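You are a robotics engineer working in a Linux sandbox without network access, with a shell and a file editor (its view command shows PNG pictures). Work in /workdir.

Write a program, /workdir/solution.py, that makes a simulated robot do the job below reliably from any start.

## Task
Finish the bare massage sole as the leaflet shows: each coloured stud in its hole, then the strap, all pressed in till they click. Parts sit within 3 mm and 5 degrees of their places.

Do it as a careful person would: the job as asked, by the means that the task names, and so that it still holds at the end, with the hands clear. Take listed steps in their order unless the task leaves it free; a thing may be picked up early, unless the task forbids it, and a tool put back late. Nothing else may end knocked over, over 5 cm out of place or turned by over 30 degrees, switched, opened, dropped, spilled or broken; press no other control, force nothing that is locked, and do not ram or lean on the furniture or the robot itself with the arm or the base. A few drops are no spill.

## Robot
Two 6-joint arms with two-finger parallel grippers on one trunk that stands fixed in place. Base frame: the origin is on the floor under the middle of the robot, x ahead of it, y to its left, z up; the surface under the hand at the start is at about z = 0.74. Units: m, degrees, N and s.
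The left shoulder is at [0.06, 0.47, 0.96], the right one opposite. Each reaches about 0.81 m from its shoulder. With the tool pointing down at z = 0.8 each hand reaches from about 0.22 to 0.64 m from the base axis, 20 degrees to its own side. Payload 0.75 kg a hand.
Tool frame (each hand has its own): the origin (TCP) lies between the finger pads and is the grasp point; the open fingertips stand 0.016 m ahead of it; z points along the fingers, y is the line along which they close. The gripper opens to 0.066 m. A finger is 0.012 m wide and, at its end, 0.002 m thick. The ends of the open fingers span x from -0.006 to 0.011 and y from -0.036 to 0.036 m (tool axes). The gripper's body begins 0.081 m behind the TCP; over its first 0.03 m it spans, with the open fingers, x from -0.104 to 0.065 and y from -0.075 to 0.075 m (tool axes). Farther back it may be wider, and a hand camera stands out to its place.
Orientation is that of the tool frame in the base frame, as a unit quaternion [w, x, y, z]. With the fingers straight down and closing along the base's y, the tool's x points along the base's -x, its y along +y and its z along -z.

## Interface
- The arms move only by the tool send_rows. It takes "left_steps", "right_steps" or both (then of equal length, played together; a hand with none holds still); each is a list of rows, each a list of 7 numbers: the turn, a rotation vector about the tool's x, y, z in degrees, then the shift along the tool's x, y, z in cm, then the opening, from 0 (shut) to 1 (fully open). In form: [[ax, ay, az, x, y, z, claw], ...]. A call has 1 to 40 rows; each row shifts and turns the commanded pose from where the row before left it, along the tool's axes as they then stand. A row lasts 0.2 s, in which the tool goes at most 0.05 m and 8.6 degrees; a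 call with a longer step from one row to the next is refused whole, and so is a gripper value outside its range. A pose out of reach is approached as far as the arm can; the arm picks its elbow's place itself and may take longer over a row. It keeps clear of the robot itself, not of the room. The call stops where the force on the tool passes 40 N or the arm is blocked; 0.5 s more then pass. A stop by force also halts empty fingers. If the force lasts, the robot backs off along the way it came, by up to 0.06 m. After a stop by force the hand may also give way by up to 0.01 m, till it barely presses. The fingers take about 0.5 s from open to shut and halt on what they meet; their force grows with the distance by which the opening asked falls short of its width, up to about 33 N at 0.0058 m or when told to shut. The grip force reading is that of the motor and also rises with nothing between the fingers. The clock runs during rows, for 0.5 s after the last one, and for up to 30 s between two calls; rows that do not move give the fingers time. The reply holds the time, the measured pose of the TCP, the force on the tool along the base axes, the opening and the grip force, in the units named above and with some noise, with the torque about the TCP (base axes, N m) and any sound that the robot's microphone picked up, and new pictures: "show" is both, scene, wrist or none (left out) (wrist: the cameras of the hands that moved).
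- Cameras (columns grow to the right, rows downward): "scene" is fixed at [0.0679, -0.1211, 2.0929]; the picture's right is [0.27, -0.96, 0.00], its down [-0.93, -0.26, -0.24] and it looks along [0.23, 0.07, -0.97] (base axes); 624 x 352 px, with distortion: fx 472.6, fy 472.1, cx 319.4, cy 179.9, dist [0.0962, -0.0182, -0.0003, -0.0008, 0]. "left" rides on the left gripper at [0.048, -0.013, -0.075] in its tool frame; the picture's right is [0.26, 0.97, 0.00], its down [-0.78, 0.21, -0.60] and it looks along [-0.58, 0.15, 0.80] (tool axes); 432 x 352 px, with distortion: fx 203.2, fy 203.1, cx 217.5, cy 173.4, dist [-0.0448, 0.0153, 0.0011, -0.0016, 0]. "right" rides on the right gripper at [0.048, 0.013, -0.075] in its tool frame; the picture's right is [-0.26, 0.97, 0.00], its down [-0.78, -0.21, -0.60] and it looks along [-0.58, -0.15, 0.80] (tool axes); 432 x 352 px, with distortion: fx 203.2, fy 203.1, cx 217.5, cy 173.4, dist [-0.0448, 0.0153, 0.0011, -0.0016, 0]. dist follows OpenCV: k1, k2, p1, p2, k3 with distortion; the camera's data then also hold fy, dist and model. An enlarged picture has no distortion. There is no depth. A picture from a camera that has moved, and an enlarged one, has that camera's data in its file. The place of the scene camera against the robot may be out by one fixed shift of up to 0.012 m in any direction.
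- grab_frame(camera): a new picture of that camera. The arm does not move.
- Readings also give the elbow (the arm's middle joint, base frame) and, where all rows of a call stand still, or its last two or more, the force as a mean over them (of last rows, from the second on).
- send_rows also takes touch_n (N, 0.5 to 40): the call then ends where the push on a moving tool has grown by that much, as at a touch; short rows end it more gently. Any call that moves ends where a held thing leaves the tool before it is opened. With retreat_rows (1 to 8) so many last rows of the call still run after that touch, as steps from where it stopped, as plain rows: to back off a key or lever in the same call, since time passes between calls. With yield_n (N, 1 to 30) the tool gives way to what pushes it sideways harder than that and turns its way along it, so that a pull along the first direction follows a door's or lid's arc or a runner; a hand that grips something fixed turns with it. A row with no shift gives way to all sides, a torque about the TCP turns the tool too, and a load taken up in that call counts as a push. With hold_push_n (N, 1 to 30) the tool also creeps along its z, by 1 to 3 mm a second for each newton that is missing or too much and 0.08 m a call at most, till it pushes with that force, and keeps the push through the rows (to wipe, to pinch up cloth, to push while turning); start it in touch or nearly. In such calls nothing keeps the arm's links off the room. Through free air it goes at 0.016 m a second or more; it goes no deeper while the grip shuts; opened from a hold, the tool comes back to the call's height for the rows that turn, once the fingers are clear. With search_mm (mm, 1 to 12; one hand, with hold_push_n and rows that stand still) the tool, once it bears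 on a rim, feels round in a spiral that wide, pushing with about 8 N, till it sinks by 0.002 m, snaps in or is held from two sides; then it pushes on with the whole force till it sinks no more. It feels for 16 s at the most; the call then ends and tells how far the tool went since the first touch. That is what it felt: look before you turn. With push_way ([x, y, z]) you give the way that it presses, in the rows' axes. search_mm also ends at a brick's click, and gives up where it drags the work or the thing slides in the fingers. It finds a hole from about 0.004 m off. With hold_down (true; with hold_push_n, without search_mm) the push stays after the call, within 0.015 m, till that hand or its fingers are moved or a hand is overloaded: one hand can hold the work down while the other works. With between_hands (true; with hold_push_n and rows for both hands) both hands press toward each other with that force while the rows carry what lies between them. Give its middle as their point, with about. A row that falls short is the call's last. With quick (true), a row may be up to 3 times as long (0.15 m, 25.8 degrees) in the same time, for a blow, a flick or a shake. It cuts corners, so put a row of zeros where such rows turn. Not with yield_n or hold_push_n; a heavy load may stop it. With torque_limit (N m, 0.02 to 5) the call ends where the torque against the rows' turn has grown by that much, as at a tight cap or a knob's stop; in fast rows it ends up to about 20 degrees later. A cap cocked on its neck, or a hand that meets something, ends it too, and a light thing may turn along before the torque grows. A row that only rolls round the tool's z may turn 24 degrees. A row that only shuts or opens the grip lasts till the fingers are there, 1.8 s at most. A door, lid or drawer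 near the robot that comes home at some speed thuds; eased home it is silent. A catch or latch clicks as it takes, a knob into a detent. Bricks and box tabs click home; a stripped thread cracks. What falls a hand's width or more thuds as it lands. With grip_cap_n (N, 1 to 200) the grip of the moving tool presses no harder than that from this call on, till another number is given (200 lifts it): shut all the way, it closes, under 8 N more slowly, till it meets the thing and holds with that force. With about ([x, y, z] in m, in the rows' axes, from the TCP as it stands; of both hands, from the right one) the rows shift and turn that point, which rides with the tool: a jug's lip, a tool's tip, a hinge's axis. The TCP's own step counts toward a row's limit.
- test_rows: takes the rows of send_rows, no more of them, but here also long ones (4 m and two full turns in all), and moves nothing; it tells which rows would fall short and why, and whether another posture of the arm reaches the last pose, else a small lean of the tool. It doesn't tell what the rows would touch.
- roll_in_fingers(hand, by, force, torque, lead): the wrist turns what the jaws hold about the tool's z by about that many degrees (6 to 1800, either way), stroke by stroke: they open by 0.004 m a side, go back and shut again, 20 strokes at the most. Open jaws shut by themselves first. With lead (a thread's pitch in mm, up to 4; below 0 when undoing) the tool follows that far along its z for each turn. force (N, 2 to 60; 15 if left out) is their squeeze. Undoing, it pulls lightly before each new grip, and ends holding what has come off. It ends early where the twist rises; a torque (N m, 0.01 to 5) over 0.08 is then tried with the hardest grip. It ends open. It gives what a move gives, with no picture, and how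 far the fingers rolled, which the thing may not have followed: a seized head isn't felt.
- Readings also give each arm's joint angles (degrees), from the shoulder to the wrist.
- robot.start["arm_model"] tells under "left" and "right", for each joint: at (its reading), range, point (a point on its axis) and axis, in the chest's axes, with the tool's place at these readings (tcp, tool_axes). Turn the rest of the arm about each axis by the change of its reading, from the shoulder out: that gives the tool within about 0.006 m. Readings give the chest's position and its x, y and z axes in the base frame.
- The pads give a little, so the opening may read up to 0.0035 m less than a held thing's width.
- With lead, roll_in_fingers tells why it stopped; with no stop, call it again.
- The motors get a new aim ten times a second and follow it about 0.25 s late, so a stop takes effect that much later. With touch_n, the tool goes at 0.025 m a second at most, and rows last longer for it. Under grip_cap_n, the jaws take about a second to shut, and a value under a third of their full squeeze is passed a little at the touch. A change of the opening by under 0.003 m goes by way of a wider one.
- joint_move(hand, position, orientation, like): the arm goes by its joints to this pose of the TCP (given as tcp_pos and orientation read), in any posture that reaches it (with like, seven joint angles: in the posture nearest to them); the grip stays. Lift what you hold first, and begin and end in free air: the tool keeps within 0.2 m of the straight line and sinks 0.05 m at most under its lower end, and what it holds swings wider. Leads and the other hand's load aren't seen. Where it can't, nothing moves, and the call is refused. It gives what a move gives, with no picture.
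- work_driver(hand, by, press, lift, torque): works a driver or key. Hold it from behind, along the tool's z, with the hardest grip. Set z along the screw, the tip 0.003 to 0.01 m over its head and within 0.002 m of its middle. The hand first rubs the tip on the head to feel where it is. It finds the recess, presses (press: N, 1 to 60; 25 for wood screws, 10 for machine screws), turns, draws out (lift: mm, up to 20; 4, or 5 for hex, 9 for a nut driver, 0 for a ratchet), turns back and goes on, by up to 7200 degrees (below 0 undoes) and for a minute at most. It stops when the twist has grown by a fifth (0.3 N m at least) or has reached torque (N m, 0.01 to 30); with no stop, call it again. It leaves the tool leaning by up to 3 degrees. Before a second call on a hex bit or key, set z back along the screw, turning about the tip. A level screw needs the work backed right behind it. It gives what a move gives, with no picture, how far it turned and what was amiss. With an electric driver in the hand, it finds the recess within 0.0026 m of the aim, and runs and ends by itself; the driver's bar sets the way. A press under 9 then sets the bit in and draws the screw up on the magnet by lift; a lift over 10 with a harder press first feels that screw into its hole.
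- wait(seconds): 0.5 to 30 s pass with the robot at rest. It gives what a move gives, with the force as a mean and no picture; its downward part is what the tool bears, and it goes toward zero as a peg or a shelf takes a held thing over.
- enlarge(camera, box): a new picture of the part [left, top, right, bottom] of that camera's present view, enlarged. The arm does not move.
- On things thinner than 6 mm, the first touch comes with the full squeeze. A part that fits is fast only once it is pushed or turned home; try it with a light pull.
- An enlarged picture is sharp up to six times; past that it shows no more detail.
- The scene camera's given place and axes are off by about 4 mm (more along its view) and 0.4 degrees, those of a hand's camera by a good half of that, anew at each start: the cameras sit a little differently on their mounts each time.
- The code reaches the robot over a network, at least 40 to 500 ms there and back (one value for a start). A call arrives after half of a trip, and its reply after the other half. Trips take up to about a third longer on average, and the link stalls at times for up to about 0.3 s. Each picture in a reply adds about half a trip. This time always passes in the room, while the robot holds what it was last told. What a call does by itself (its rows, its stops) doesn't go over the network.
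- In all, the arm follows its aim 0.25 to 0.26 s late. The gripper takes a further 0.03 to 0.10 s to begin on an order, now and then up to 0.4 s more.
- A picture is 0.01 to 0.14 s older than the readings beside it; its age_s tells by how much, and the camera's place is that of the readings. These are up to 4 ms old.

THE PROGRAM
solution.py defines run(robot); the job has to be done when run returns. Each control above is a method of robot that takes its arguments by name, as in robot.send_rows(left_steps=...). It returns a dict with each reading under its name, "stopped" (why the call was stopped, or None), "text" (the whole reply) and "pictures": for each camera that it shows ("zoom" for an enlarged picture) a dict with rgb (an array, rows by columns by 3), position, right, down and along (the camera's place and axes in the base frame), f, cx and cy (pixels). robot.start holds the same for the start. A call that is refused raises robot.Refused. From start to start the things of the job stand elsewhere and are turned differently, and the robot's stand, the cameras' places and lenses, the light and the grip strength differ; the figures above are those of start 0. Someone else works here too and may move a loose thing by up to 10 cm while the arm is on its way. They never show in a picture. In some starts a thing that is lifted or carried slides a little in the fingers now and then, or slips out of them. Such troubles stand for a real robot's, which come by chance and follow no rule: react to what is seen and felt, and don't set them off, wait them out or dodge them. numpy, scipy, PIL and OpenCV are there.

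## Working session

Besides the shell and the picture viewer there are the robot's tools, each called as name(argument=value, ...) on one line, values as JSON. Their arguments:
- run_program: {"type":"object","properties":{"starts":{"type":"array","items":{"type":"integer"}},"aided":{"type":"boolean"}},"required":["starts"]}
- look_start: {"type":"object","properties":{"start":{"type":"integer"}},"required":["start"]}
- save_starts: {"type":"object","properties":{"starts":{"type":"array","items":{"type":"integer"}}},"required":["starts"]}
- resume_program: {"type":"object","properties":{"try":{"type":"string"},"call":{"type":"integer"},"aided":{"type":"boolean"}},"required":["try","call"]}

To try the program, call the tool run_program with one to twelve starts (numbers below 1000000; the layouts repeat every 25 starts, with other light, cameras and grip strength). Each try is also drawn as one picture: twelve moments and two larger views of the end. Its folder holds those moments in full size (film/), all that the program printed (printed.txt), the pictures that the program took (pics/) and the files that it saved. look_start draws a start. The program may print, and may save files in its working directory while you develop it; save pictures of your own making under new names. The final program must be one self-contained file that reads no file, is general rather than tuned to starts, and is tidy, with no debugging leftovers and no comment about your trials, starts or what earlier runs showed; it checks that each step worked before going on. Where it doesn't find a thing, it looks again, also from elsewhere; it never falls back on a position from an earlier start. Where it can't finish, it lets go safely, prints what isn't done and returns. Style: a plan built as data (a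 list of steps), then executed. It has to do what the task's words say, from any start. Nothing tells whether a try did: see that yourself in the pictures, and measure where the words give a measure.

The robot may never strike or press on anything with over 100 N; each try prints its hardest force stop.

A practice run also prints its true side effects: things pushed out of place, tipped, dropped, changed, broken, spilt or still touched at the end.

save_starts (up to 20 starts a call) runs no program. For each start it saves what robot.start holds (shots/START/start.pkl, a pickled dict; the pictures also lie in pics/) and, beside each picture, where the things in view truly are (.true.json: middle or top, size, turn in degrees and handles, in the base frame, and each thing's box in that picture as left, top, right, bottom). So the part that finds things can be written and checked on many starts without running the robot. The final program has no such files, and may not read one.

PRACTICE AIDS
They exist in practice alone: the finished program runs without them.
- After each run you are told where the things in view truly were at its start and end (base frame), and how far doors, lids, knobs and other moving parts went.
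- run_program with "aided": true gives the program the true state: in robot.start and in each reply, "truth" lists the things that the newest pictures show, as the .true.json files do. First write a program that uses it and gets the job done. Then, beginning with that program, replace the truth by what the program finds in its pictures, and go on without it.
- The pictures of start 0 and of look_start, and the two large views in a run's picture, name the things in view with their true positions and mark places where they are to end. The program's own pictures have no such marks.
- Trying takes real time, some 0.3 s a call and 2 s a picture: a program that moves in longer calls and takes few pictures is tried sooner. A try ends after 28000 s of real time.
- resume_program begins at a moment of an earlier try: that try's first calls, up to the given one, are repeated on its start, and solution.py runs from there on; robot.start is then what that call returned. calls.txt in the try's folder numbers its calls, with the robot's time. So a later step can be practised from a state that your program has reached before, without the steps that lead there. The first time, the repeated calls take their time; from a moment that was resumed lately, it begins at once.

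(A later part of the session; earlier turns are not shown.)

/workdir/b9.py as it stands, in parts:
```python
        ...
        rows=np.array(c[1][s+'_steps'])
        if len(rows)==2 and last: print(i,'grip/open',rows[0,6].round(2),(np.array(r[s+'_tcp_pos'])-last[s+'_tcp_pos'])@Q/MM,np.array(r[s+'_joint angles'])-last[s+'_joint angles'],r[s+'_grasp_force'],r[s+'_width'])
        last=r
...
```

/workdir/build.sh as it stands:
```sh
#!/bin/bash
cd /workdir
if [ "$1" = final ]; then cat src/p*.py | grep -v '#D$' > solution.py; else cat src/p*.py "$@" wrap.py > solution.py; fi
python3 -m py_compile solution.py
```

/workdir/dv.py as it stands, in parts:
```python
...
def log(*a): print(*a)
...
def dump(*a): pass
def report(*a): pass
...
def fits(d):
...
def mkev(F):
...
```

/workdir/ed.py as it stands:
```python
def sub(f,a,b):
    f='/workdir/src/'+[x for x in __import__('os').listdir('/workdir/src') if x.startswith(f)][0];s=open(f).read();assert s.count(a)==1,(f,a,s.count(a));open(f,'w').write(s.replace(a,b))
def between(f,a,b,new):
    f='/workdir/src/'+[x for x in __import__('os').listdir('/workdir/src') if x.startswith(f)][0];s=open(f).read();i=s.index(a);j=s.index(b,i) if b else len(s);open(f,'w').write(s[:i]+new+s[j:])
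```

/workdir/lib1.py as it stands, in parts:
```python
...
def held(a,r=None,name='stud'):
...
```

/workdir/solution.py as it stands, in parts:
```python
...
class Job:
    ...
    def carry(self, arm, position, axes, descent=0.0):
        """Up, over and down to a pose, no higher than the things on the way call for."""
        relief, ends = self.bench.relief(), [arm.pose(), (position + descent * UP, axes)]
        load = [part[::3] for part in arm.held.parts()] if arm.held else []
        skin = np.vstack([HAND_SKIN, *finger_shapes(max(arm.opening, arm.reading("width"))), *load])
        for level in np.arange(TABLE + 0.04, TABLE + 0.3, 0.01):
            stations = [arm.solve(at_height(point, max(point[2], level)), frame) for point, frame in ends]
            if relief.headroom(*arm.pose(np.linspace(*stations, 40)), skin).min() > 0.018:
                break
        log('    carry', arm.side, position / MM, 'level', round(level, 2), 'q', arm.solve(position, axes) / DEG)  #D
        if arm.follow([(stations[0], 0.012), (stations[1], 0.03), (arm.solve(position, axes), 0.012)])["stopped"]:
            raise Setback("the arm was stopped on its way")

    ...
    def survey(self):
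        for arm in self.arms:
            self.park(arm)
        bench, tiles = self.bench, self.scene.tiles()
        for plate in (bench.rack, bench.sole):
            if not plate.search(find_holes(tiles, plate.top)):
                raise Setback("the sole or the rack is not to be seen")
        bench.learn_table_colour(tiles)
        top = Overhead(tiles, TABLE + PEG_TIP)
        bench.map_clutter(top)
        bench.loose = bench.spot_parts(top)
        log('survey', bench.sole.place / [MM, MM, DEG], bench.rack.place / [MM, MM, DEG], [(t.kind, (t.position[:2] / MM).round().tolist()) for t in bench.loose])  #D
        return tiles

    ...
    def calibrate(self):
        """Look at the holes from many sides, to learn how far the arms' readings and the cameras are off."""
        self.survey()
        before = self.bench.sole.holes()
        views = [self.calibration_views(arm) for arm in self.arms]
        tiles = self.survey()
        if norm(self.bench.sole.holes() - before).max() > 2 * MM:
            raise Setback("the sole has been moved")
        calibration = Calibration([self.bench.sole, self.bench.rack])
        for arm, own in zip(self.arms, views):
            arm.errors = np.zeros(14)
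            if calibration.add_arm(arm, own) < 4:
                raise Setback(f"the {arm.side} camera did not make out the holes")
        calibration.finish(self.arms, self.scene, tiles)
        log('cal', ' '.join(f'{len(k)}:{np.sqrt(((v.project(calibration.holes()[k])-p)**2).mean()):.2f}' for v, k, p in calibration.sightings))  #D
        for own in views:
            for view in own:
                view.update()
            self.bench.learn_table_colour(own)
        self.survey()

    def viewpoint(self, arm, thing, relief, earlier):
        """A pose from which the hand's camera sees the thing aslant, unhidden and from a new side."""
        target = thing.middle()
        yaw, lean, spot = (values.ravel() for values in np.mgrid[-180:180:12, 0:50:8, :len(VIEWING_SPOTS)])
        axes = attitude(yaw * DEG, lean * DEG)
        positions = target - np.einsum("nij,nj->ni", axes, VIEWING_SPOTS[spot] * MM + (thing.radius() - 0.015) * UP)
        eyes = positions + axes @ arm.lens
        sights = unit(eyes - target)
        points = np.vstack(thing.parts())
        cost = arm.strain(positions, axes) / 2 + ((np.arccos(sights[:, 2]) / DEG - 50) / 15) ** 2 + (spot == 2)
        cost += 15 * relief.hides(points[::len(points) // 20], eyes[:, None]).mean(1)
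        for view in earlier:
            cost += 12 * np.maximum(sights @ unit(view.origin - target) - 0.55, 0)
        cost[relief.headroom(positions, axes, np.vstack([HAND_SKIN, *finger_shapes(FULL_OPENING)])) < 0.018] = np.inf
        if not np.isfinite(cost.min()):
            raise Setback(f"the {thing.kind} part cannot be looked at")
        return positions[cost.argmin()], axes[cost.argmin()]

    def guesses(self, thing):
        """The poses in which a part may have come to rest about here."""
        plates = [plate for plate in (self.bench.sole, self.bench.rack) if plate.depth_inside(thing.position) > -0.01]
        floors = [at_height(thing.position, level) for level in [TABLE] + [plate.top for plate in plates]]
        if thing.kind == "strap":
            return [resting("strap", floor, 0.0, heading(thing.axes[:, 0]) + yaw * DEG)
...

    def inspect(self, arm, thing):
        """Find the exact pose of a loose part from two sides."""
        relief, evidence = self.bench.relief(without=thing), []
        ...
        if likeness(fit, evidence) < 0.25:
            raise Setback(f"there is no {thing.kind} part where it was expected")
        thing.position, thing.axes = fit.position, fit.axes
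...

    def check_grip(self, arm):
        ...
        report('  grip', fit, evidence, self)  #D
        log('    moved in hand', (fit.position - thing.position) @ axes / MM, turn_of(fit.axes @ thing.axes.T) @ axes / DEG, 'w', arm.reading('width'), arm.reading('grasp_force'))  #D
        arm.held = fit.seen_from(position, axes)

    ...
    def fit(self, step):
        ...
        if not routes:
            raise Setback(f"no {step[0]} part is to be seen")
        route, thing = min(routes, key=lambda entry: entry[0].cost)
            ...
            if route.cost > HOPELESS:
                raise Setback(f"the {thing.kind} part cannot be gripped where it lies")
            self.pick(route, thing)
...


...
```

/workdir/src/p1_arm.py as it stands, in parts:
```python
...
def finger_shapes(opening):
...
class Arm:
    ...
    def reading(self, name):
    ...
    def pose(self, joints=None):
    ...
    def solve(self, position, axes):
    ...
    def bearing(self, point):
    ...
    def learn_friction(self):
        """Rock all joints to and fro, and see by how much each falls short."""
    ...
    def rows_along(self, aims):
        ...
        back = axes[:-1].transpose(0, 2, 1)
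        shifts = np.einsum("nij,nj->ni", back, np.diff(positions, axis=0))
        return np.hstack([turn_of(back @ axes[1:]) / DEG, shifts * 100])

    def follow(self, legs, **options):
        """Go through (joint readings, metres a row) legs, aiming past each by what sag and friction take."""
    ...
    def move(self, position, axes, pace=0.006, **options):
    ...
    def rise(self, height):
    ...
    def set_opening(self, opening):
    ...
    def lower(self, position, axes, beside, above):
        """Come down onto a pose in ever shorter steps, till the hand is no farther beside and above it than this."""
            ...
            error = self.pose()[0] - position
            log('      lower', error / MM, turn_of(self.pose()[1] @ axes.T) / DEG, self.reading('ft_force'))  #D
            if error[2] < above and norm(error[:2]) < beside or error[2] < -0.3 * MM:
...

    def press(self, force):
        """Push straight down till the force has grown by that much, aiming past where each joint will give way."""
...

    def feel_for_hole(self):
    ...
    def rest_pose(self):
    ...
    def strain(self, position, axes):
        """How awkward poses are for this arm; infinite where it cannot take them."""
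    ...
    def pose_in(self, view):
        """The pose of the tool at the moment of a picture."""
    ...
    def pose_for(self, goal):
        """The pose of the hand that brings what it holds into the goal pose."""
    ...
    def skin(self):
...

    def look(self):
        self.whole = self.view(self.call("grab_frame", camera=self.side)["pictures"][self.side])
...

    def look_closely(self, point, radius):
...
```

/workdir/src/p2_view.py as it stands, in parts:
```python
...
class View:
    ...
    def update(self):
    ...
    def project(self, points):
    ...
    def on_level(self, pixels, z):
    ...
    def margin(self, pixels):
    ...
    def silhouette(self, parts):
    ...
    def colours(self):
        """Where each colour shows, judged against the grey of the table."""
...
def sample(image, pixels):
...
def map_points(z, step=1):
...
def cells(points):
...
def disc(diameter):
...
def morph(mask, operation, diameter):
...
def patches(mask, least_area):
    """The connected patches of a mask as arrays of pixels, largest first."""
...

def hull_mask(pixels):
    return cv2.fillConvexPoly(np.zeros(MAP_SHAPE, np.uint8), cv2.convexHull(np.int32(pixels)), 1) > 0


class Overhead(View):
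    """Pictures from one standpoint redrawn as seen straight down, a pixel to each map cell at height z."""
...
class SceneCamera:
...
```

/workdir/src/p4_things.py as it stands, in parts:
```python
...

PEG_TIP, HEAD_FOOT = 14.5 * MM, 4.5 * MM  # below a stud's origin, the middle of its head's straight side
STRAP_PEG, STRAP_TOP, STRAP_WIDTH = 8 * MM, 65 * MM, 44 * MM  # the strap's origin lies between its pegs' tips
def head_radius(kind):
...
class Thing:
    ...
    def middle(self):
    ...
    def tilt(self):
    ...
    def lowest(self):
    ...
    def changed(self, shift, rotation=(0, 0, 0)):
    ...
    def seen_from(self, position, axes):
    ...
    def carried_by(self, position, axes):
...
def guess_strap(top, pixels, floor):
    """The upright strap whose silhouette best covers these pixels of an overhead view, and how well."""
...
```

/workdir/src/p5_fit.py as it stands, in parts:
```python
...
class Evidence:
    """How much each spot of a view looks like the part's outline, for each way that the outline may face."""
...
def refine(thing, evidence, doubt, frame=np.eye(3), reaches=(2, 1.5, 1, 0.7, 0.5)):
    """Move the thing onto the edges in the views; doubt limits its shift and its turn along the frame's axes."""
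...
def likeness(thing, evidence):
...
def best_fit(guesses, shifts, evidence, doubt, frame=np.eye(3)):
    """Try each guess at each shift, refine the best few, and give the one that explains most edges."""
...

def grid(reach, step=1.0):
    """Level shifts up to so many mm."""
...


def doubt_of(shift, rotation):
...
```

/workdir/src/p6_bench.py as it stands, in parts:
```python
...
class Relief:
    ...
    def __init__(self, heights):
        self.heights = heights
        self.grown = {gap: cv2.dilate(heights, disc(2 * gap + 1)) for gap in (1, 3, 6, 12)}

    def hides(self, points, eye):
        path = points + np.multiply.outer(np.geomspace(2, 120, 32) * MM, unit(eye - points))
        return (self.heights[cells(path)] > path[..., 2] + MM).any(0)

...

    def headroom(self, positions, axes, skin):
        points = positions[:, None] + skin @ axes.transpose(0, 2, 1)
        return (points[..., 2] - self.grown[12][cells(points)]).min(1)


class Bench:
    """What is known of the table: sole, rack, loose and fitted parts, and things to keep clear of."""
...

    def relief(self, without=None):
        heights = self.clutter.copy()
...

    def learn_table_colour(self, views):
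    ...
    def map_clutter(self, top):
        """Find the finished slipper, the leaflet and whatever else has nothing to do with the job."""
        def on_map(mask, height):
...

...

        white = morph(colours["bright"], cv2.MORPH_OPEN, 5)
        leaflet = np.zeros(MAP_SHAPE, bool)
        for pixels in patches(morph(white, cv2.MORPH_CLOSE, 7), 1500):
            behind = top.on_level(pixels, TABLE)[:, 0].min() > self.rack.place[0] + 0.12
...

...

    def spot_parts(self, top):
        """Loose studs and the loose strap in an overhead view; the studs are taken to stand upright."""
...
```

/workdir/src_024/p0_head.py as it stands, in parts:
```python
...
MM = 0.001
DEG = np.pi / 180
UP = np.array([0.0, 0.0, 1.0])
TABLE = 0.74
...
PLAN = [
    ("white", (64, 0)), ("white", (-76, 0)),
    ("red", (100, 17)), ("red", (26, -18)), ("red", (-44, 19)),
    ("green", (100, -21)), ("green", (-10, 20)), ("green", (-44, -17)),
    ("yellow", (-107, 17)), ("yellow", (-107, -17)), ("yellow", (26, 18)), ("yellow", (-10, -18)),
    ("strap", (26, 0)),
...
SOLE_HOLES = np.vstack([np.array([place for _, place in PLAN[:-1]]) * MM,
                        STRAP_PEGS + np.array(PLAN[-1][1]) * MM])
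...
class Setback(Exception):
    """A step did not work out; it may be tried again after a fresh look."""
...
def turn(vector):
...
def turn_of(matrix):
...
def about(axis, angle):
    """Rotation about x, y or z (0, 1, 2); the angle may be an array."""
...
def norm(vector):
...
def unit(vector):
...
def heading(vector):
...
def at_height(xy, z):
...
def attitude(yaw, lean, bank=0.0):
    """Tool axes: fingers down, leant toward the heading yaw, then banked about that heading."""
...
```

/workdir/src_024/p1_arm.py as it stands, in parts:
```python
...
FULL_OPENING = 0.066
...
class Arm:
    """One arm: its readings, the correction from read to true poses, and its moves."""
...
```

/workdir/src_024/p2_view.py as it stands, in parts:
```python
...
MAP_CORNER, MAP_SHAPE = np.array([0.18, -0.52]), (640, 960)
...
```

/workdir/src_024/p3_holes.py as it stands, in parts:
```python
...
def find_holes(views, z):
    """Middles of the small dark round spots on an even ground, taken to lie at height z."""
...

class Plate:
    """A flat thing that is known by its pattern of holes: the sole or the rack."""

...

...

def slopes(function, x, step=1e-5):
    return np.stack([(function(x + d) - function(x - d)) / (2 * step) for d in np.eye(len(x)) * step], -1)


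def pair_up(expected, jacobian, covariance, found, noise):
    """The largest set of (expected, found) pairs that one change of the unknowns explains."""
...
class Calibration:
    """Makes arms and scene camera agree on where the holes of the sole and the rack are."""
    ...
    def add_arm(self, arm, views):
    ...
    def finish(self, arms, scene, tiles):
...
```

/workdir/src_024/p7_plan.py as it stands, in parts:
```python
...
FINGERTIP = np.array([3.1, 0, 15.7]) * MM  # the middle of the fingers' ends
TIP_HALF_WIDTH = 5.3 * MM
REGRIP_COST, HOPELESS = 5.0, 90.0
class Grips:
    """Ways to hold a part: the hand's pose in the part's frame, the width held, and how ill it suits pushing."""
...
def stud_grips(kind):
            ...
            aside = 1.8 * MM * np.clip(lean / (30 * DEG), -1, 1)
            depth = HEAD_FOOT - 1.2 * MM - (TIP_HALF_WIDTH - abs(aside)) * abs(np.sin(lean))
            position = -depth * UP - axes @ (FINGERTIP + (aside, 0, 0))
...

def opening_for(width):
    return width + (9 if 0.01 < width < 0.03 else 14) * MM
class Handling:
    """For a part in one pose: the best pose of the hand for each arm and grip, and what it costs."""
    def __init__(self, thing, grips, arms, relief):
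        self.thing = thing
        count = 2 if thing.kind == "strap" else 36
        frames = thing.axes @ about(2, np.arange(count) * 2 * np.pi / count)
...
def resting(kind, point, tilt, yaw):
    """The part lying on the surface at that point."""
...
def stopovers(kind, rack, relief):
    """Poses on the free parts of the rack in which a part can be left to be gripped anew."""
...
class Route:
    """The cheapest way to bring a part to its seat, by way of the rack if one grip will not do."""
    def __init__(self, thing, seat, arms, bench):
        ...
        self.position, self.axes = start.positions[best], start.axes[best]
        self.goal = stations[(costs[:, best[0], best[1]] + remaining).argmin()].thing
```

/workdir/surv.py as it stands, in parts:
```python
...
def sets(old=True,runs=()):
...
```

View /workdir/v/a.png

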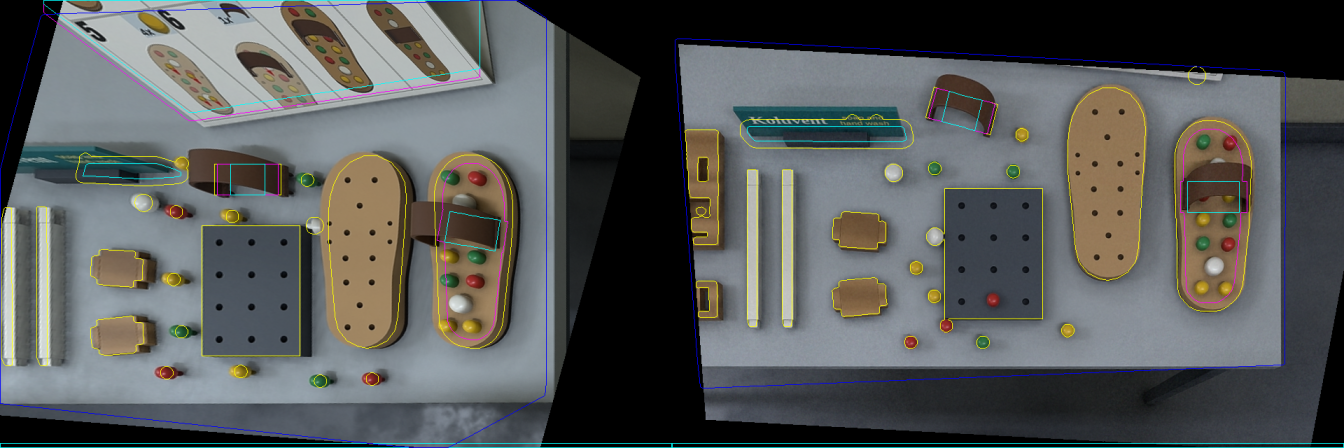

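```bash
cd /workdir && python3 - <<'E'
from ed import *
between('p3','class Plate:','def slopes(','''def find_marks(views, mark, z):
    """Where holes, or the heads of studs of one colour, show on a surface at height z."""
    if mark == "hole":
        return find_holes(views, z)
    top = Overhead(views, z + 7 * MM)
    return [top.on_level(pixels.mean(0), z + 7 * MM) for pixels in colour_patches(top, mark)]


class Plate:
    """A flat thing that is known by its pattern of holes and of what is fitted in them: the sole or the rack."""

    def __init__(self, pattern, outline, top):
        self.pattern, self.outline, self.top = pattern, outline, top
        self.place = None
        self.marks = np.full(len(pattern), "hole", object)

    def points(self, local, place=None):
        x, y, yaw = self.place if place is None else place
        return at_height(local, 0.0) @ about(2, yaw).T + (x, y, self.top)

    def frame(self):
        return self.points(np.zeros(2)), about(2, self.place[2])

    def holes(self, place=None):
        return self.points(self.pattern, place)

    def open_holes(self, place=None):
        return self.holes(place)[self.marks == "hole"]

    def body(self):
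        rim = self.points(self.outline)
        return np.vstack([rim, at_height(rim, TABLE)])

    def depth_inside(self, point):
        rim = np.float32(self.points(self.outline)[:, :2] / MM)
        return cv2.pointPolygonTest(rim, tuple(point[:2] / MM), True) * MM

    def search(self, views):
        """Set the place at which most of the marks meet those in the views; tells if enough of them do."""
        pairs = [(number, *point[:2]) for mark in set(self.marks) for point in find_marks(views, mark, self.top)
                 for number in np.flatnonzero(self.marks == mark)]
        if not pairs:
            return False
        numbers, found, best = np.array(pairs)[:, 0].astype(int), np.array(pairs)[:, 1:], (-1, None, None)
        for yaw in sorted(np.arange(-180, 180, 1.5) * DEG, key=abs):
            shifts = found - self.holes((0, 0, yaw))[numbers, :2]
            votes = cKDTree(shifts).query_ball_point(shifts, 3.5 * MM, return_length=True)
            if self.place is not None:
                votes = votes + 0.5 * (norm(shifts - self.place[:2]) < 0.01)
            if votes.max() > best[0]:
                best = votes.max(), np.r_[shifts[votes.argmax()], yaw], norm(shifts - shifts[votes.argmax()]) < 6 * MM
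        log('    search', best[0], 'of', len(self.marks))  #D
        if best[0] < 7:
            return False
        noise = np.where(self.marks[numbers] == "hole", 0.5 * MM, 2 * MM)[:, None]
        self.place = least_squares(lambda place: ((self.holes(place)[numbers, :2] - found) / noise)[best[2]].ravel(),
                                   best[1], loss="soft_l1").x
        return True

    def correct(self, view, target, least, doubt):
        """Correct the place by the holes in a view, above all by those near the target, if so many show."""
        found = find_holes([view], self.top)[:, :2]

        def expected(place):
            return self.open_holes(place)[:, :2]

        doubt = doubt * np.array([1, 1, 0.5 * DEG / MM])
        numbers, matches = pair_up(expected(self.place), slopes(expected, self.place), np.diag(doubt ** 2),
                                   found, 0.7 * MM)
        log('    plate', len(numbers), 'of', len(found), 'least', least)  #D
        if len(numbers) < least:
            return False
        noise = 0.2 * MM + 0.01 * norm(found[matches] - target[:2])[:, None]
        before = self.holes()  #D
        self.place = least_squares(lambda place: np.r_[((expected(place)[numbers] - found[matches]) / noise).ravel(),
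                                                       (place - self.place) / doubt], self.place, loss="soft_l1").x
        log('    shifted', (self.holes() - before)[norm(before - target).argmin(), :2] / MM, 'res', norm(expected(self.place)[numbers] - found[matches]) / MM)  #D
        return True


''')
sub('p2','def hull_mask(pixels):','''def colour_patches(top, colour, ignored=False):
    """The patches of a colour in an overhead view that are no smaller than a stud and no longer than three."""
    radius = head_radius(colour) / MM
    mask = ndimage.binary_fill_holes(morph(top.colours[colour], cv2.MORPH_CLOSE, 3)) > ignored
    return [pixels for pixels in patches(morph(mask, cv2.MORPH_OPEN, 7), 0.8 * radius ** 2)
            if max(cv2.minAreaRect(np.float32(pixels))[1]) < 7 * radius]


def hull_mask(pixels):''')
sub('p6','''        leaflet = np.zeros(MAP_SHAPE, bool)
''','''        leaflet = ~on_map(top.covered, 0) & (map_points(TABLE)[..., 0] > self.rack.place[0] + 0.2)
''')
between('p6','    def spot_parts',None,'''    def floor_under(self, top, pixel, height):
        """The level on which a thing stands whose middle, that high above its foot, shows at this pixel."""
        for plate in (self.sole, self.rack):
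            if plate.depth_inside(top.on_level(pixel, plate.top + height)) > 6 * MM:
                return plate.top
        return TABLE

    def spot_parts(self, top):
        """Loose studs and the loose strap in an overhead view; all are taken to stand upright."""
        def stud_at(colour, pixels):
            floor = self.floor_under(top, pixels.mean(0), 0.0)
            return Thing(colour, top.on_level(pixels.mean(0), max(floor + 8 * MM, TABLE + PEG_TIP)))

        found = []
        fitted = morph(top.silhouette([p for step in self.fitted for p in self.seat(step).parts()]), cv2.MORPH_DILATE, 7)
        for colour in ("white", "red", "green", "yellow"):
            for pixels in colour_patches(top, colour, fitted):
                single = max(top.silhouette(stud_at(colour, pixels).parts()).sum(), 1)
                along = pixels @ np.linalg.eigh(np.cov(pixels.T))[1][:, 1]
                shares = np.array_split(pixels[np.argsort(along)], int(np.clip(len(pixels) / single + 0.5, 1, 3)))
                found += [stud_at(colour, share) for share in shares]
        for pixels in patches(morph(top.colours["strap"] & ~fitted, cv2.MORPH_OPEN, 5), 1200):
            overlap, strap = guess_strap(top, pixels, self.floor_under(top, pixels.mean(0), 0.04))
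            if overlap > 0.55:
                found.append(strap)
        return [thing for thing in found if self.tabletop[cells(thing.position)]
                and not self.foreign[cells(thing.position)] and self.clutter[cells(thing.position)] < TABLE + 0.05]


''')
sub('p6','''    def relief(self, without=None):''','''    def note_fitted(self, step):
        self.fitted.append(step)
        self.sole.marks[norm(SOLE_HOLES - np.array(step[1]) * MM) < MM] = step[0]

    def relief(self, without=None):''')
sub('p6','''    def headroom(self, positions, axes, skin):
        points = positions[:, None] + skin @ axes.transpose(0, 2, 1)
        return (points[..., 2] - self.grown[12][cells(points)]).min(1)''','''    def headroom(self, positions, axes, skin, floor=TABLE):
        points = positions[:, None] + skin @ axes.transpose(0, 2, 1)
        return (points[..., 2] - np.maximum(self.grown[12][cells(points)], floor)).min(1)''')
sub('p7','HEAD_FOOT - 1.2 * MM','HEAD_FOOT - 1.8 * MM')
sub('p7','''def opening_for(width):''','''def fingertip_presses():
    """Poses in which the lowest part of the shut fingers' ends bears on a point."""
    for lean in np.arange(-20, 46, 5) * DEG:
        axes, aside = attitude(0.0, lean), (TIP_HALF_WIDTH - MM) * np.clip(lean / (15 * DEG), -1, 1)
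        yield -axes @ (FINGERTIP + (aside, 0, 0)), axes, 0.0, (lean / DEG / 20) ** 2


def opening_for(width):''')
sub('p7','''        self.goal = stations[(costs[:, best[0], best[1]] + remaining).argmin()].thing
''','''        station = stations[(costs[:, best[0], best[1]] + remaining).argmin()]
        self.held = thing.seen_from(self.position, self.axes)
        self.goal, self.direct = self.held.carried_by(station.positions[best], station.axes[best]), station is end
''')
sub('p7',"        self.thing = thing\n        count","        count")
E
cat > src/p8_job.py <<'E'
# ---------------------------------------------------------------- the job

# Views of the holes for calibration: share of the way from rack to sole, mm ahead, yaw and lean of the hand.
CALIBRATION_VIEWS = [(0.6, 0, 150, -20), (0.0, -40, 0, 10), (0.3, 30, 70, 0), (0.7, -40, -70, 0),
                     (1.0, 50, 0, 30), (0.3, 0, -50, 32), (0.7, 0, 50, 32), (0.0, 50, 0, 32)]
# Where in the tool frame a stud can be looked at, in mm.
VIEWING_SPOTS = np.array([(-45, 0, 55), (-10, 0, 70), (-70, 0, 90)])
ATTEMPTS = 8


class Job:
    def __init__(self, robot):
        self.arms = [Arm(robot, side) for side in ("left", "right")]
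        self.scene, self.bench = SceneCamera(robot), Bench()
        self.mishaps = Setback, robot.Refused
        self.upset = False
        self.misgivings = []  # (part, added cost) for the parts that gave trouble

    # ------------------------------------------------------------ moving about

    def carry(self, arm, position, axes, descent=0.0):
        """Up, over and down to a pose, no higher than the things on the way call for."""
        relief, ends = self.bench.relief(), [arm.pose(), (position + descent * UP, axes)]
        for level in np.arange(TABLE + 0.04, TABLE + 0.3, 0.01):
            stations = [arm.solve(at_height(point, max(point[2], level)), frame) for point, frame in ends]
            if relief.headroom(*arm.pose(np.linspace(*stations, 40)), arm.skin(), self.bench.sole.top).min() > 0.016:
                break
        log('    carry', arm.side, position / MM, 'level', round(level, 2), 'q', arm.solve(position, axes) / DEG)  #D
        arm.follow([(stations[0], 0.012), (stations[1], 0.03), (arm.solve(position, axes), 0.012)])

    def park(self, arm):
        if not arm.parked:
            self.carry(arm, *arm.rest_pose())
            arm.parked = True

    def travel(self, arm, position, axes, descent=0.0):
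        for other in self.arms:
            if other is not arm:
                self.park(other)
        self.carry(arm, position, axes, descent)

    def withdraw(self):
        """Put down what is held and take both hands out of the way."""
        for arm in self.arms:
            if arm.held:
                self.set_aside(arm)
        for arm in self.arms:
            self.park(arm)

    # ------------------------------------------------------------ looking

    def glance(self, arm, focus, yaw, lean, distance):
        """Look at a point of the table from about that pose, or from the nearest one that is safe."""
        relief, axes = self.bench.relief(), attitude(arm.bearing(focus) + yaw * DEG, lean * DEG)
        position = focus - axes @ (-0.03, 0, distance)
        arm.opening = FULL_OPENING
        for _ in range(40):
            if arm.strain(position, axes) > 4:
                position = position + 0.01 * unit(at_height(arm.shoulder - position, 0))
            elif relief.headroom(position[None], axes[None], arm.skin())[0] < 0.04:
                position = position + 0.01 * UP
            else:
                self.travel(arm, position, axes)
                yield arm.look()
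                break

    def look_around(self):
        """Views of the whole table from the hands, for what the scene camera does not show."""
        for arm in self.arms:
            for x, y in ((0.4, 0.22), (0.3, 0.05), (0.5, 0.02), (0.56, 0.2)):
                yield from self.glance(arm, np.array([x, y * arm.sign, TABLE]), 0, -15, 0.16)

    def survey(self):
        """Find sole, rack, loose parts and obstacles afresh."""
        self.withdraw()
        bench, tiles = self.bench, self.scene.tiles()
        for plate in (bench.rack, bench.sole):
            if not plate.search(tiles) and not any(plate.search([view]) for view in self.look_around()):
                raise Setback("the sole or the rack is not to be seen")
        bench.learn_table_colour(tiles)
        top = Overhead(tiles, TABLE + PEG_TIP)
        bench.map_clutter(top)
        bench.loose = bench.spot_parts(top)
        log('survey', bench.sole.place / [MM, MM, DEG], bench.rack.place / [MM, MM, DEG], [(t.kind, *(t.position / MM).round().astype(int).tolist()) for t in bench.loose])  #D
        self.upset = False
        return tiles

    def calibration_views(self, arm):
        for share, ahead, yaw, lean in CALIBRATION_VIEWS:
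            rack, sole = (plate.points(np.array([ahead * MM, 0])) for plate in (self.bench.rack, self.bench.sole))
            yield from self.glance(arm, rack + share * (sole - rack), yaw, lean, 0.11)

    def calibrate(self):
        """Look at the holes from many sides, to learn how far the arms' readings and the cameras are off."""
        for arm in self.arms:
            if not self.upset:
                arm.learn_friction()
        self.survey()
        before = self.bench.sole.holes()
        views = [list(self.calibration_views(arm)) for arm in self.arms]
        tiles = self.survey()
        if norm(self.bench.sole.holes() - before).max() > 2 * MM:
            raise Setback("the sole has been moved")
        calibration = Calibration([self.bench.sole, self.bench.rack])
        for arm, own in zip(self.arms, views):
            arm.errors = np.zeros(14)
            if calibration.add_arm(arm, own) < 4:
                arm.errors = np.zeros(14)
                raise Setback(f"the {arm.side} camera did not make out the holes")
        calibration.finish(self.arms, self.scene, tiles)
        log('cal', ' '.join(f'{len(k)}:{np.sqrt(((v.project(calibration.holes()[k])-p)**2).mean()):.2f}' for v, k, p in calibration.sightings))  #D
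        for own in views:
            for view in own:
                view.update()
            self.bench.learn_table_colour(own)
        self.survey()

    def viewpoint(self, arm, thing, relief, earlier):
        """A pose from which the hand's camera sees the thing aslant, unhidden and from a new side."""
        target = thing.middle()
        yaw, lean, spot = (values.ravel() for values in np.mgrid[-180:180:12, 0:50:8, :len(VIEWING_SPOTS)])
        axes = attitude(yaw * DEG, lean * DEG)
        positions = target - np.einsum("nij,nj->ni", axes, VIEWING_SPOTS[spot] * MM + (thing.radius() - 0.015) * UP)
        eyes = positions + axes @ arm.lens
        sights = unit(eyes - target)
        points = np.vstack(thing.parts())
        cost = arm.strain(positions, axes) / 2 + ((np.arccos(sights[:, 2]) / DEG - 50) / 15) ** 2 + (spot == 2)
        cost += 15 * relief.hides(points[::len(points) // 20], eyes[:, None]).mean(1)
        for view in earlier:
            cost += 12 * np.maximum(sights @ unit(view.origin - target) - 0.55, 0)
        cost[self.bench.relief().headroom(positions, axes, arm.skin()) < 0.018] = np.inf
        if not np.isfinite(cost.min()):
            raise Setback(f"the {thing.kind} part cannot be looked at")
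        return positions[cost.argmin()], axes[cost.argmin()]

    def guesses(self, thing):
        """The poses in which a part may have come to rest about here."""
        plates = [plate for plate in (self.bench.sole, self.bench.rack) if plate.depth_inside(thing.position) > -0.01]
        floors = [at_height(thing.position, level) for level in [TABLE] + [plate.top for plate in plates]]
        if thing.kind == "strap":
            return [resting("strap", floor, 0.0, heading(thing.axes[:, 0]) + yaw * DEG) for yaw in range(-15, 16, 3)
                    for floor in floors + [floor - STRAP_PEG * UP for floor in floors[1:]]]
        poses = [(0, 0), (180, 0), *itertools.product((50, 90, 115, 140, 163), range(0, 360, 30))]
        return ([resting(thing.kind, floor, tilt * DEG, yaw * DEG) for floor in floors for tilt, yaw in poses]
                + [Thing(thing.kind, floor + HEAD_FOOT * UP) for floor in floors[1:]])

    def inspect(self, arm, thing):
        """Find the exact pose of a loose part from two sides."""
        relief, evidence = self.bench.relief(without=thing), []
        arm.opening = FULL_OPENING
        for _ in range(2):
            self.travel(arm, *self.viewpoint(arm, thing, relief, [e.view for e in evidence]))
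            evidence.append(Evidence(arm.look_closely(thing.middle(), thing.radius() + 0.018), thing, relief))
        dump('inspect', thing, evidence, self.guesses(thing))  #D
        fit = best_fit(self.guesses(thing), grid(13), evidence, doubt_of((3, 3, 1), 3 if thing.kind == "strap" else 15))
        report('  inspect', fit, evidence, self)  #D
        if min(likeness(fit, [e]) for e in evidence) < 0.2 or likeness(fit, evidence) < 0.33:
            self.misgivings.append((thing, HOPELESS))
            raise Setback(f"there is no {thing.kind} part where it was expected")
        thing.position, thing.axes = fit.position, fit.axes
        if fit.tilt() < 8 * DEG:
            thing.axes = turn(np.cross(fit.axes[:, 2], UP)) @ fit.axes

    def check_grip(self, arm):
        """See how the part sits in the fingers now; tells if it could be made out."""
        view = arm.look_closely(arm.held.carried_by(*arm.pose()).middle(), arm.held.radius() + 0.01)
        position, axes = arm.pose_in(view)
        thing = arm.held.carried_by(position, axes)
        evidence = [Evidence(view, thing)]
        dump('grip', thing, evidence, (position, axes))  #D
        fit = fit_in_fingers(thing, evidence, axes)
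        report('  grip', fit, evidence, self)  #D
        log('    moved in hand', (fit.position - thing.position) @ axes / MM, turn_of(fit.axes @ thing.axes.T) @ axes / DEG, 'w', arm.reading('width'), arm.reading('grasp_force'))  #D
        if likeness(fit, evidence) < 0.2:
            return False
        arm.held = fit.seen_from(position, axes)
        return True

    def sight_sole(self, arm, goal):
        """Make sure of the sole's place, from a spot near the goal where the full hand leaves holes in view."""
        sole, relief = self.bench.sole, self.bench.relief()
        position, axes = arm.pose_for(goal)
        positions = position + np.vstack([grid(100, 20) + height * UP for height in (0.05, 0.08, 0.11)])
        holes, eyes = sole.open_holes(), (positions + axes @ arm.lens)[:, None]
        seen = (arm.in_sight((holes - positions[:, None]) @ axes) & ~relief.hides(holes, eyes, 6)
                & (unit(eyes - holes)[..., 2] > 0.5))
        cost = (arm.strain(positions, axes) / 2 + norm(positions - position) / 0.04 - 2 * np.minimum(seen.sum(1), 5)
                - 2 * seen[:, norm(holes - goal.position).argmin()])
        cost[relief.headroom(positions, axes[None], arm.skin()) < 0.018] = np.inf
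        log('    outlook', (positions[cost.argmin()] - position) / MM, seen[cost.argmin()].sum())  #D
        if not np.isfinite(cost.min()):
            raise Setback("the sole cannot be looked at")
        self.travel(arm, positions[cost.argmin()], axes)
        if not sole.correct(arm.look(), goal.position, max(3, int(0.7 * seen[cost.argmin()].sum())), 5 * MM):
            raise Setback("the sole is not where it was")

    # ------------------------------------------------------------ handling

    def pick(self, route, thing):
        arm = route.arm
        arm.opening = opening_for(route.width)
        self.travel(arm, route.position + 0.028 * UP, route.axes, 0.015)
        evidence = [Evidence(arm.look_closely(thing.middle(), thing.radius() + 0.012), thing, route.relief)]
        dump('hover', thing, evidence)  #D
        fit = best_fit([thing], grid(4), evidence, doubt_of((2, 2, 0.3), 0.5))
        report('  hover', fit, evidence, self)  #D
        log('    shift', (fit.position - thing.position) / MM)  #D
        if likeness(fit, evidence) < 0.2:
            raise Setback(f"the {thing.kind} part is no longer where it was")
        arm.lower(route.position + fit.position - thing.position, route.axes, 1.0 * MM, 0.8 * MM)
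        arm.set_opening(0)
        arm.grip_width = arm.reading("width")
        if abs(arm.grip_width + MM - route.width) > 3 * MM:
            self.let_go(arm, route.width)
            raise Setback(f"the fingers did not close on the {thing.kind} part")
        arm.held = Thing(thing.kind, fit.seen_from(*arm.pose()).position, route.held.axes)
        arm.held.position[1] = route.held.position[1]
        log('    closed', (arm.held.position - route.held.position) / MM, 'w', arm.reading('width'), arm.reading('grasp_force'))  #D
        self.bench.loose.remove(thing)

    def let_go(self, arm, width):
        arm.held = None
        arm.set_opening(opening_for(width))
        before = arm.pose()[0]  #D
        arm.rise(0.03)
        log('    risen', (arm.pose()[0] - before) / MM, arm.reading('ft_force'))  #D

    def put(self, arm, goal, plate):
        """Set the held part down on the rack, or into the sole and press it home; gives its pose."""
        final, sunk = plate is self.bench.sole, max(plate.top - goal.lowest(), 0)
        local = goal.seen_from(*plate.frame())
        for _ in range(3):
            if final:
                self.sight_sole(arm, goal)
            position, axes = arm.pose_for(local.carried_by(*plate.frame()))
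            self.travel(arm, position + (sunk + 0.02) * UP, axes, 0.015)
            made_out = self.check_grip(arm)
            if sunk > MM:
                plate.correct(arm.look(), goal.position, 1, 0.8 * MM)
            goal = local.carried_by(*plate.frame())
            if final and (not made_out or self.awkwardness(arm, *arm.pose_for(goal)) > self.awkwardness(arm, position, axes) + 30):
                raise Setback(f"the {goal.kind} part has slid in the fingers")
            position, axes = arm.pose_for(goal)
            log('    put lean', round(np.arccos(-axes[2, 2]) / DEG))  #D
            arm.lower(position + (sunk + 1.5 * MM) * UP, axes, 0.7 * MM, 2 * MM)
            short = arm.sink(position, axes)
            if short > 4 * MM and sunk > MM:
                arm.feel_for_hole()
                short = arm.pose()[0][2] - position[2]
                log('    felt', (arm.pose()[0] - position) / MM, arm.reading('ft_force'))  #D
            if short < 5 * MM or sunk < MM:
                break
        if final:
            if short > 5 * MM:
                raise Setback(f"the {goal.kind} part does not go in")
            arm.press(15)
            log('    pushed', (arm.pose()[0] - position) / MM, arm.reading('ft_force'), arm.reply.get('heard'))  #D
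        self.let_go(arm, arm.grip_width + MM)
        return goal

    def awkwardness(self, arm, position, axes):
        crowding = self.bench.relief().crowding(position[None], axes[None], opening_for(arm.grip_width))
        return arm.strain(position, axes) + crowding[0]

    def set_aside(self, arm):
        relief, kind = self.bench.relief(), arm.held.kind
        hand = Thing(kind, np.zeros(3)).seen_from(arm.held.position, arm.held.axes)
        grips = Grips([(hand.position, hand.axes, arm.grip_width, 0)])
        ways = [Handling(pose, grips, [arm], relief) for pose in stopovers(kind, self.bench.rack, relief)]
        if not ways:
            raise Setback("there is no room on the rack")
        best = min(ways, key=lambda way: way.costs[0, 0])
        self.bench.loose.append(self.put(arm, arm.held.carried_by(best.positions[0, 0], best.axes[0, 0]), self.bench.rack))

    def press_home(self, arm, thing):
        """Press a part that stands in its place with the fingertips, harder each time, till it clicks."""
        top = thing.position + thing.axes[:, 2] * (STRAP_TOP if thing.kind == "strap" else HEAD_TOP)
        presses = Grips(fingertip_presses())
        ways = Handling(Thing("top", top), presses, [arm], self.bench.relief(without=thing))
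        best = 0, (ways.costs[0] + presses.pushing).argmin()
        position, axes, clicks = ways.positions[best], ways.axes[best], arm.clicks
        arm.opening = 2 * MM
        self.travel(arm, position + 0.02 * UP, axes, 0.015)
        arm.lower(position + 2 * MM * UP, axes, 1.0 * MM, 2 * MM)
        for force in (15, 22, 29):
            arm.sink(position, axes)
            arm.press(force)
            log('    tipped', force, (arm.pose()[0] - position) / MM, arm.reading('ft_force'), arm.reply.get('heard'))  #D
            if arm.clicks > clicks:
                break
        self.bench.loose.remove(thing)
        arm.rise(0.03)

    # ------------------------------------------------------------ steps

    def choose(self, step):
        """The loose part that is best taken for a step, and the arm to look at it with."""
        bench = self.bench

        def rate(thing):
            route = Route(thing, bench.seat(step), self.arms, bench)
            doubts = sum(cost for other, cost in self.misgivings
                         if other.kind == thing.kind and norm(other.position - thing.position) < 6 * MM)
            in_the_way = bench.sole.depth_inside(thing.position) > 0
            return doubts + (-1 if in_the_way else min(route.cost, HOPELESS - 1)), route.arm, thing

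        rated = [rate(thing) for thing in bench.loose if thing.kind == step[0]]
        views = self.look_around()
        while all(entry[0] >= HOPELESS - 1 for entry in rated) and (view := next(views, None)):
            for thing in bench.spot_parts(Overhead([view], TABLE + PEG_TIP)):
                new = all(norm(thing.position - other.position) > 6 * MM for _, _, other in rated)
                if thing.kind == step[0] and new and unit(view.origin - thing.position)[2] > 0.6:
                    bench.loose.append(thing)
                    rated.append(rate(thing))
        log('  rated', [(round(c, 1), *(t.position / MM).round().astype(int).tolist()) for c, _, t in rated])  #D
        if not rated:
            raise Setback(f"no {step[0]} part is to be seen")
        return min(rated, key=lambda entry: entry[0])[1:]

    def fit(self, step):
        """Bring a part to its seat, with as many stops on the rack as it takes, and press it in."""
        bench, clicks = self.bench, self.clicks()
        arm, thing = self.choose(step)
        self.misgivings.append((thing.changed(0), 10))
        for _ in range(5):
            self.inspect(arm, thing)
            seat = bench.seat(step)
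            if norm(thing.position - seat.position) < 4 * MM and thing.tilt() < 12 * DEG:
                return self.press_home(arm, thing)
            route = Route(thing, seat, self.arms, bench)
            log('  route', round(route.cost, 1), route.arm.side, 'lean', round(np.arccos(-route.axes[2, 2]) / DEG), 'to', route.direct, route.goal.position / MM, round(route.goal.tilt() / DEG))  #D
            if route.cost > HOPELESS:
                raise Setback(f"the {thing.kind} part cannot be gripped where it lies")
            self.pick(route, thing)
            thing = self.put(route.arm, route.goal, bench.sole if route.direct else bench.rack)
            if route.direct:
                break
            bench.loose.append(thing)
            arm = Route(thing, seat, self.arms, bench).arm
        if self.clicks() == clicks:
            raise Setback(f"the {thing.kind} part has not clicked")

    def clicks(self):
        return sum(arm.clicks for arm in self.arms)

    def attempt(self, action, *arguments):
        try:
            action(*arguments)
            return True
        except self.mishaps as mishap:
            log('SETBACK', mishap)  #D
            print(f"Setback: {mishap}")
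            self.upset = True
            return False

    def complete(self, step):
        """Work at a step till its part has clicked; gives what is amiss otherwise."""
        clicks = self.clicks()
        log('STEP', step)  #D
        for _ in range(ATTEMPTS):
            pressed = (not self.upset or self.attempt(self.survey)) and self.attempt(self.fit, step)
            if pressed or self.clicks() > clicks:
                self.bench.note_fitted(step)
                return None if self.clicks() > clicks else "it is in its place, but did not click"
        return "it could not be put in"


def run(robot):
    job = Job(robot)
    amiss = dict.fromkeys(PLAN, "it was not begun")
    if any(job.attempt(job.calibrate) for _ in range(3)):
        for step in PLAN:
            if step[0] != "strap" or len(job.bench.fitted) == len(PLAN) - 1:
                amiss[step] = job.complete(step)
    any(job.attempt(job.withdraw) for _ in range(3))
    job.attempt(job.survey)  #D
    for (kind, place), fault in amiss.items():
        if fault:
            print(f"Not done: the {kind} part at {place} mm from the sole's middle; {fault}.")
    if not any(amiss.values()):
        print("All twelve studs and the strap have clicked home.")
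E
python3 - <<'E'
import sys;sys.path.insert(0,'/workdir')
from ed import *
sub('p4',"PEG_TIP, HEAD_FOOT = 14.5 * MM, 4.5 * MM  # below a stud's origin, the middle of its head's straight side","PEG_TIP, HEAD_FOOT, HEAD_TOP = 14.5 * MM, 4.5 * MM, 9.5 * MM  # from a stud's origin, the middle of its head's side")
sub('p6','''    def hides(self, points, eye):
        path = points + np.multiply.outer(np.geomspace(2, 120, 32) * MM, unit(eye - points))
        return (self.heights[cells(path)] > path[..., 2] + MM).any(0)''','''    def hides(self, points, eye, beside=0):
        path = points + np.multiply.outer(np.geomspace(2, 120, 32) * MM, unit(eye - points))
        return (self.grown[beside][cells(path)] > path[..., 2] + MM).any(0)''')
sub('p6',"for gap in (1, 3, 6, 12)}","for gap in (0, 1, 3, 6, 12)}")
sub('p6',"        self.heights = heights\n","        self.heights = heights  #D\n")
sub('p1','''    def press(self, force):''','''    def sink(self, position, axes):
        """Go gently down to a pose and a little past it; gives how far above it the hand has stayed."""
        self.move(position - 2 * MM * UP, axes, 0.003, touch_n=7)
        log('    sunk', (self.pose()[0] - position) / MM, self.reading('ft_force'))  #D
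        return self.pose()[0][2] - position[2]

    def press(self, force):''')
sub('p1','''    def look(self):''','''    def in_sight(self, points):
        """Which points of the tool frame the camera sees past the fingers and what they hold."""
        view, (position, axes) = self.whole, self.pose_in(self.whole)
        parts = [position + part @ axes.T for part in (*finger_shapes(self.grip_width), *self.held.parts())]
        pixels = view.project(position + points @ axes.T)
        return (view.margin(pixels) > 16) & (sample(cv2.dilate(view.silhouette(parts), disc(25)), pixels) == 0)

    def look(self):''')
sub('p5','''def grid(reach''','''def fit_in_fingers(thing, evidence, tool):
    """The pose of a held thing: much as it was, unless a slide between the pads explains the view far better."""
    kept = refine(thing, evidence, doubt_of((0.4, 0.4, 0.4), (0.7, 1.5, 0.7)), tool)
    guesses = [thing.changed(0, tool[:, 1] * angle * DEG) for angle in range(-40, 41, 5)]
    slid = best_fit(guesses, grid(8)[:, [0, 2, 1]] @ tool.T, evidence, doubt_of((1, 0.5, 1), (1, 3, 1)), tool)
    log('    kept/slid', round(likeness(kept, evidence), 2), round(likeness(slid, evidence), 2), (slid.position - thing.position) @ tool / MM, turn_of(slid.axes @ thing.axes.T) @ tool / DEG)  #D
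    return slid if likeness(slid, evidence) > likeness(kept, evidence) + 0.1 else kept


def grid(reach''')
E
cd /workdir; ./build.sh; cat b16.py
```

```text
from dv import *
o=[];lab=[]
for d,dr in (('024_start24',3.6),('024_start1',2.5),('024_start4',3.3)):
  for F in fits(d):
    if F[0]!='grip': continue
    sh=-F[4][1][:,1]*dr*MM;F[3][0]['fingers']=[f+sh for f in F[3][0]['fingers']]
    th,E=mkev(F);th=th.changed(sh);ax=F[4][1]
    fit=refine(th,E,doubt_of((1,.5,1),(1,4,1)),ax,(3,2,1.5,1,.7,.5))
    g,sl,st=E[0].gaps(fit,.5)
    print(F[1],th.kind[:3],f'lean {np.arccos(-ax[2,2])/DEG:.0f}',(fit.position-th.position)@ax/MM,turn_of(fit.axes@th.axes.T)@ax/DEG,f'T{fit.tilt()/DEG:.1f}',tru(F,fit)[1],f'like {likeness(fit,E):.2f} gap {np.average(g,weights=st)/MM:.2f}')
    if th.kind=='strap': o.append(ov(E[0],[fit],60,size=420));lab.append(F[1])
mont(o,3,'v/a.png',labels=lab)
```

```bash
cd /workdir && cat > c4.py <<'E'
import dv
from dv import *
dv.log=lambda *a:L.append(a)
rng=np.random.default_rng(0);t0=time.time();A=[]
for d,dr in (('024_start24',3.6),('024_start1',2.5),('024_start4',3.3)):
  for F in fits(d):
    if F[0]!='grip': continue
    sh=-F[4][1][:,1]*dr*MM;F[3][0]['fingers']=[f+sh for f in F[3][0]['fingers']]
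    th,E=mkev(F);th=th.changed(sh);ax=F[4][1];L=[]
    fit=fit_in_fingers(th,E,ax)
    p=th.changed(ax@(rng.normal(size=3)*[2,0,2]*MM),ax[:,1]*rng.normal()*8*DEG);f2=fit_in_fingers(p,E,ax)
    e=lambda f:np.r_[((f.position-th.position)@ax/MM)[[0,2]],(turn_of(f.axes@th.axes.T)@ax/DEG)[1]]
    A.append(np.r_[L[0][1],L[0][2],e(fit),e(p),e(f2)])
    if L[0][2]>L[0][1]+.07 or abs(e(f2)/[2,2,7]).max()>1: print(F[1],th.kind[:3],f'lean {np.arccos(-ax[2,2])/DEG:.0f}',L[0][1:3],e(fit),'| pert',e(p),L[1][1:3],e(f2))
A=np.array(A);np.set_printoptions(precision=2);print(len(A),A.mean(0),A.std(0),A[:,0].min(),time.time()-t0)
E
python3 c4.py | sed 's/np.float64//g'
```

```text
186 gre lean 30 ((0.39), (0.44)) [-0.4 -0.1 -0.6] | pert [-0.3 -1.3  2.8] ((0.34), (0.44)) [-2.4  3.2 -0.2]
209 gre lean 15 ((0.56), (0.59)) [-1.4 -0.4 -1.2] | pert [ 1.8 -1.5 -7.4] ((0.31), (0.59)) [-2.3  1.3 -0.7]
279 gre lean 15 ((0.58), (0.64)) [ 0.1  0.4 -0.1] | pert [-1.3  1.6 11.9] ((0.44), (0.64)) [-0.7  2.4 -3.8]
72 whi lean 60 ((0.33), (0.39)) [ 0.1  0.1 -0.2] | pert [ 0.7  3.2 10.6] ((0.21), (0.38)) [ 4.2 -4.3 11.7]
94 whi lean 3 ((0.72), (0.8)) [ 1.1 -0.1 -1.7] | pert [1.3 0.1 5.5] ((0.77), (0.81)) [ 1.6 -0.8  0.9]
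176 red lean 45 ((0.59), (0.72)) [-0.3 -4.4 -0.8] | pert [ 0.4 -0.8 -8.7] ((0.66), (0.71)) [-1.4 -1.7 -7.9]
194 red lean 45 ((0.67), (0.68)) [-0.5 -0.2  0.1] | pert [-2.6  1.2 10.4] ((0.56), (0.68)) [ -1.7   1.9 -17.1]
218 red lean 19 ((0.58), (0.62)) [-0.4  0.1 -0.1] | pert [-1.5 -0.6 12.6] ((0.38), (0.6)) [-1.7  2.7 -4.5]
241 red lean 35 ((0.72), (0.71)) [-0.6 -0.3 -0. ] | pert [-0.9  0.5  8.3] ((0.68), (0.7)) [-0.8  0.3  8.1]
259 red lean 40 ((0.68), (0.66)) [-0.1  0.   0.5] | pert [  0.3  -2.7 -11.2] ((0.46), (0.66)) [ -2.    3.8 -22.6]
302 red lean 35 ((0.7), (0.7)) [1.9 1.  0.6] | pert [ 1.7 -1.4  5. ] ((0.63), (0.72)) [ 2.6 -0.7  2.8]
327 gre lean 45 ((0.62), (0.67)) [-0.1 -0.4 -1.2] | pert [-4.5 -1.2  0.9] ((0.09), (0.66)) [ -0.5  -0.2 -17.4]
352 gre lean 20 ((0.53), (0.61)) [-0.5  0.1  0.6] | pert [-0.2  1.4 -6.1] ((0.54), (0.58)) [-1.   1.2 -6. ]
372 gre lean 14 ((0.49), (0.54)) [ 0.6  0.6 -0.1] | pert [2.8 1.7 9.3] ((0.36), (0.55)) [-1.2  4.2 -5.2]
393 gre lean 15 ((0.4), (0.52)) [-2.3  6.2 -6.1] | pert [  1.6   0.2 -11.4] ((0.38), (0.51)) [-1.7  5.1 -6.9]
416 yel lean 15 ((0.6), (0.62)) [-0.7 -0.1 -0.5] | pert [-0.3 -2.8  2.1] ((0.58), (0.64)) [ 0.1 -2.3  1.7]
65 whi lean 15 ((0.64), (0.64)) [-0.1 -0.3 -1. ] | pert [ -1.7  -0.  -11.9] ((0.61), (0.63)) [ -0.7   0.8 -10.9]
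152 red lean 47 ((0.46), (0.67)) [-0.7 -2.1 33.1] | pert [  3.6   0.2 -11.9] ((0.03), (0.66)) [-1.  -1.4 33. ]
259 gre lean 9 ((0.54), (0.55)) [ 1.   0.7 -0.1] | pert [-0.9 -1.  11.1] ((0.19), (0.55)) [0.3 2.4 1.2]
283 gre lean 10 ((0.65), (0.65)) [-0.1  0.2 -0.6] | pert [  0.7  -3.9 -10.5] ((0.49), (0.65)) [-1.2  2.7 -0.5]
370 yel lean 15 ((0.51), (0.58)) [ 0.1  0.1 -0.4] | pert [  1.6   0.3 -10.3] ((0.49), (0.6)) [-0.8  2.5 -1.1]
53 [ 0.6   0.63 -0.07  0.1   0.25 -0.01 -0.32  1.06 -0.39  0.77 -1.11] [0.08 0.07 0.65 1.15 4.67 1.83 2.   8.59 1.13 1.67 7.26] 0.33 21.74336528778076
```

```bash
cd /workdir && python3 - <<'E'
from ed import *
sub('p5',"return slid if likeness(slid, evidence) > likeness(kept, evidence) + 0.1 else kept","return slid if likeness(kept, evidence) < 0.65 * likeness(slid, evidence) else kept")
sub('p5',"round(likeness(kept, evidence), 2), round(likeness(slid, evidence), 2)","f'{likeness(kept, evidence):.2f} {likeness(slid, evidence):.2f}'")
E
./build.sh; python3 -m pyflakes solution.py 2>&1 | head
```

```text
python3.13: No module named pyflakes
```

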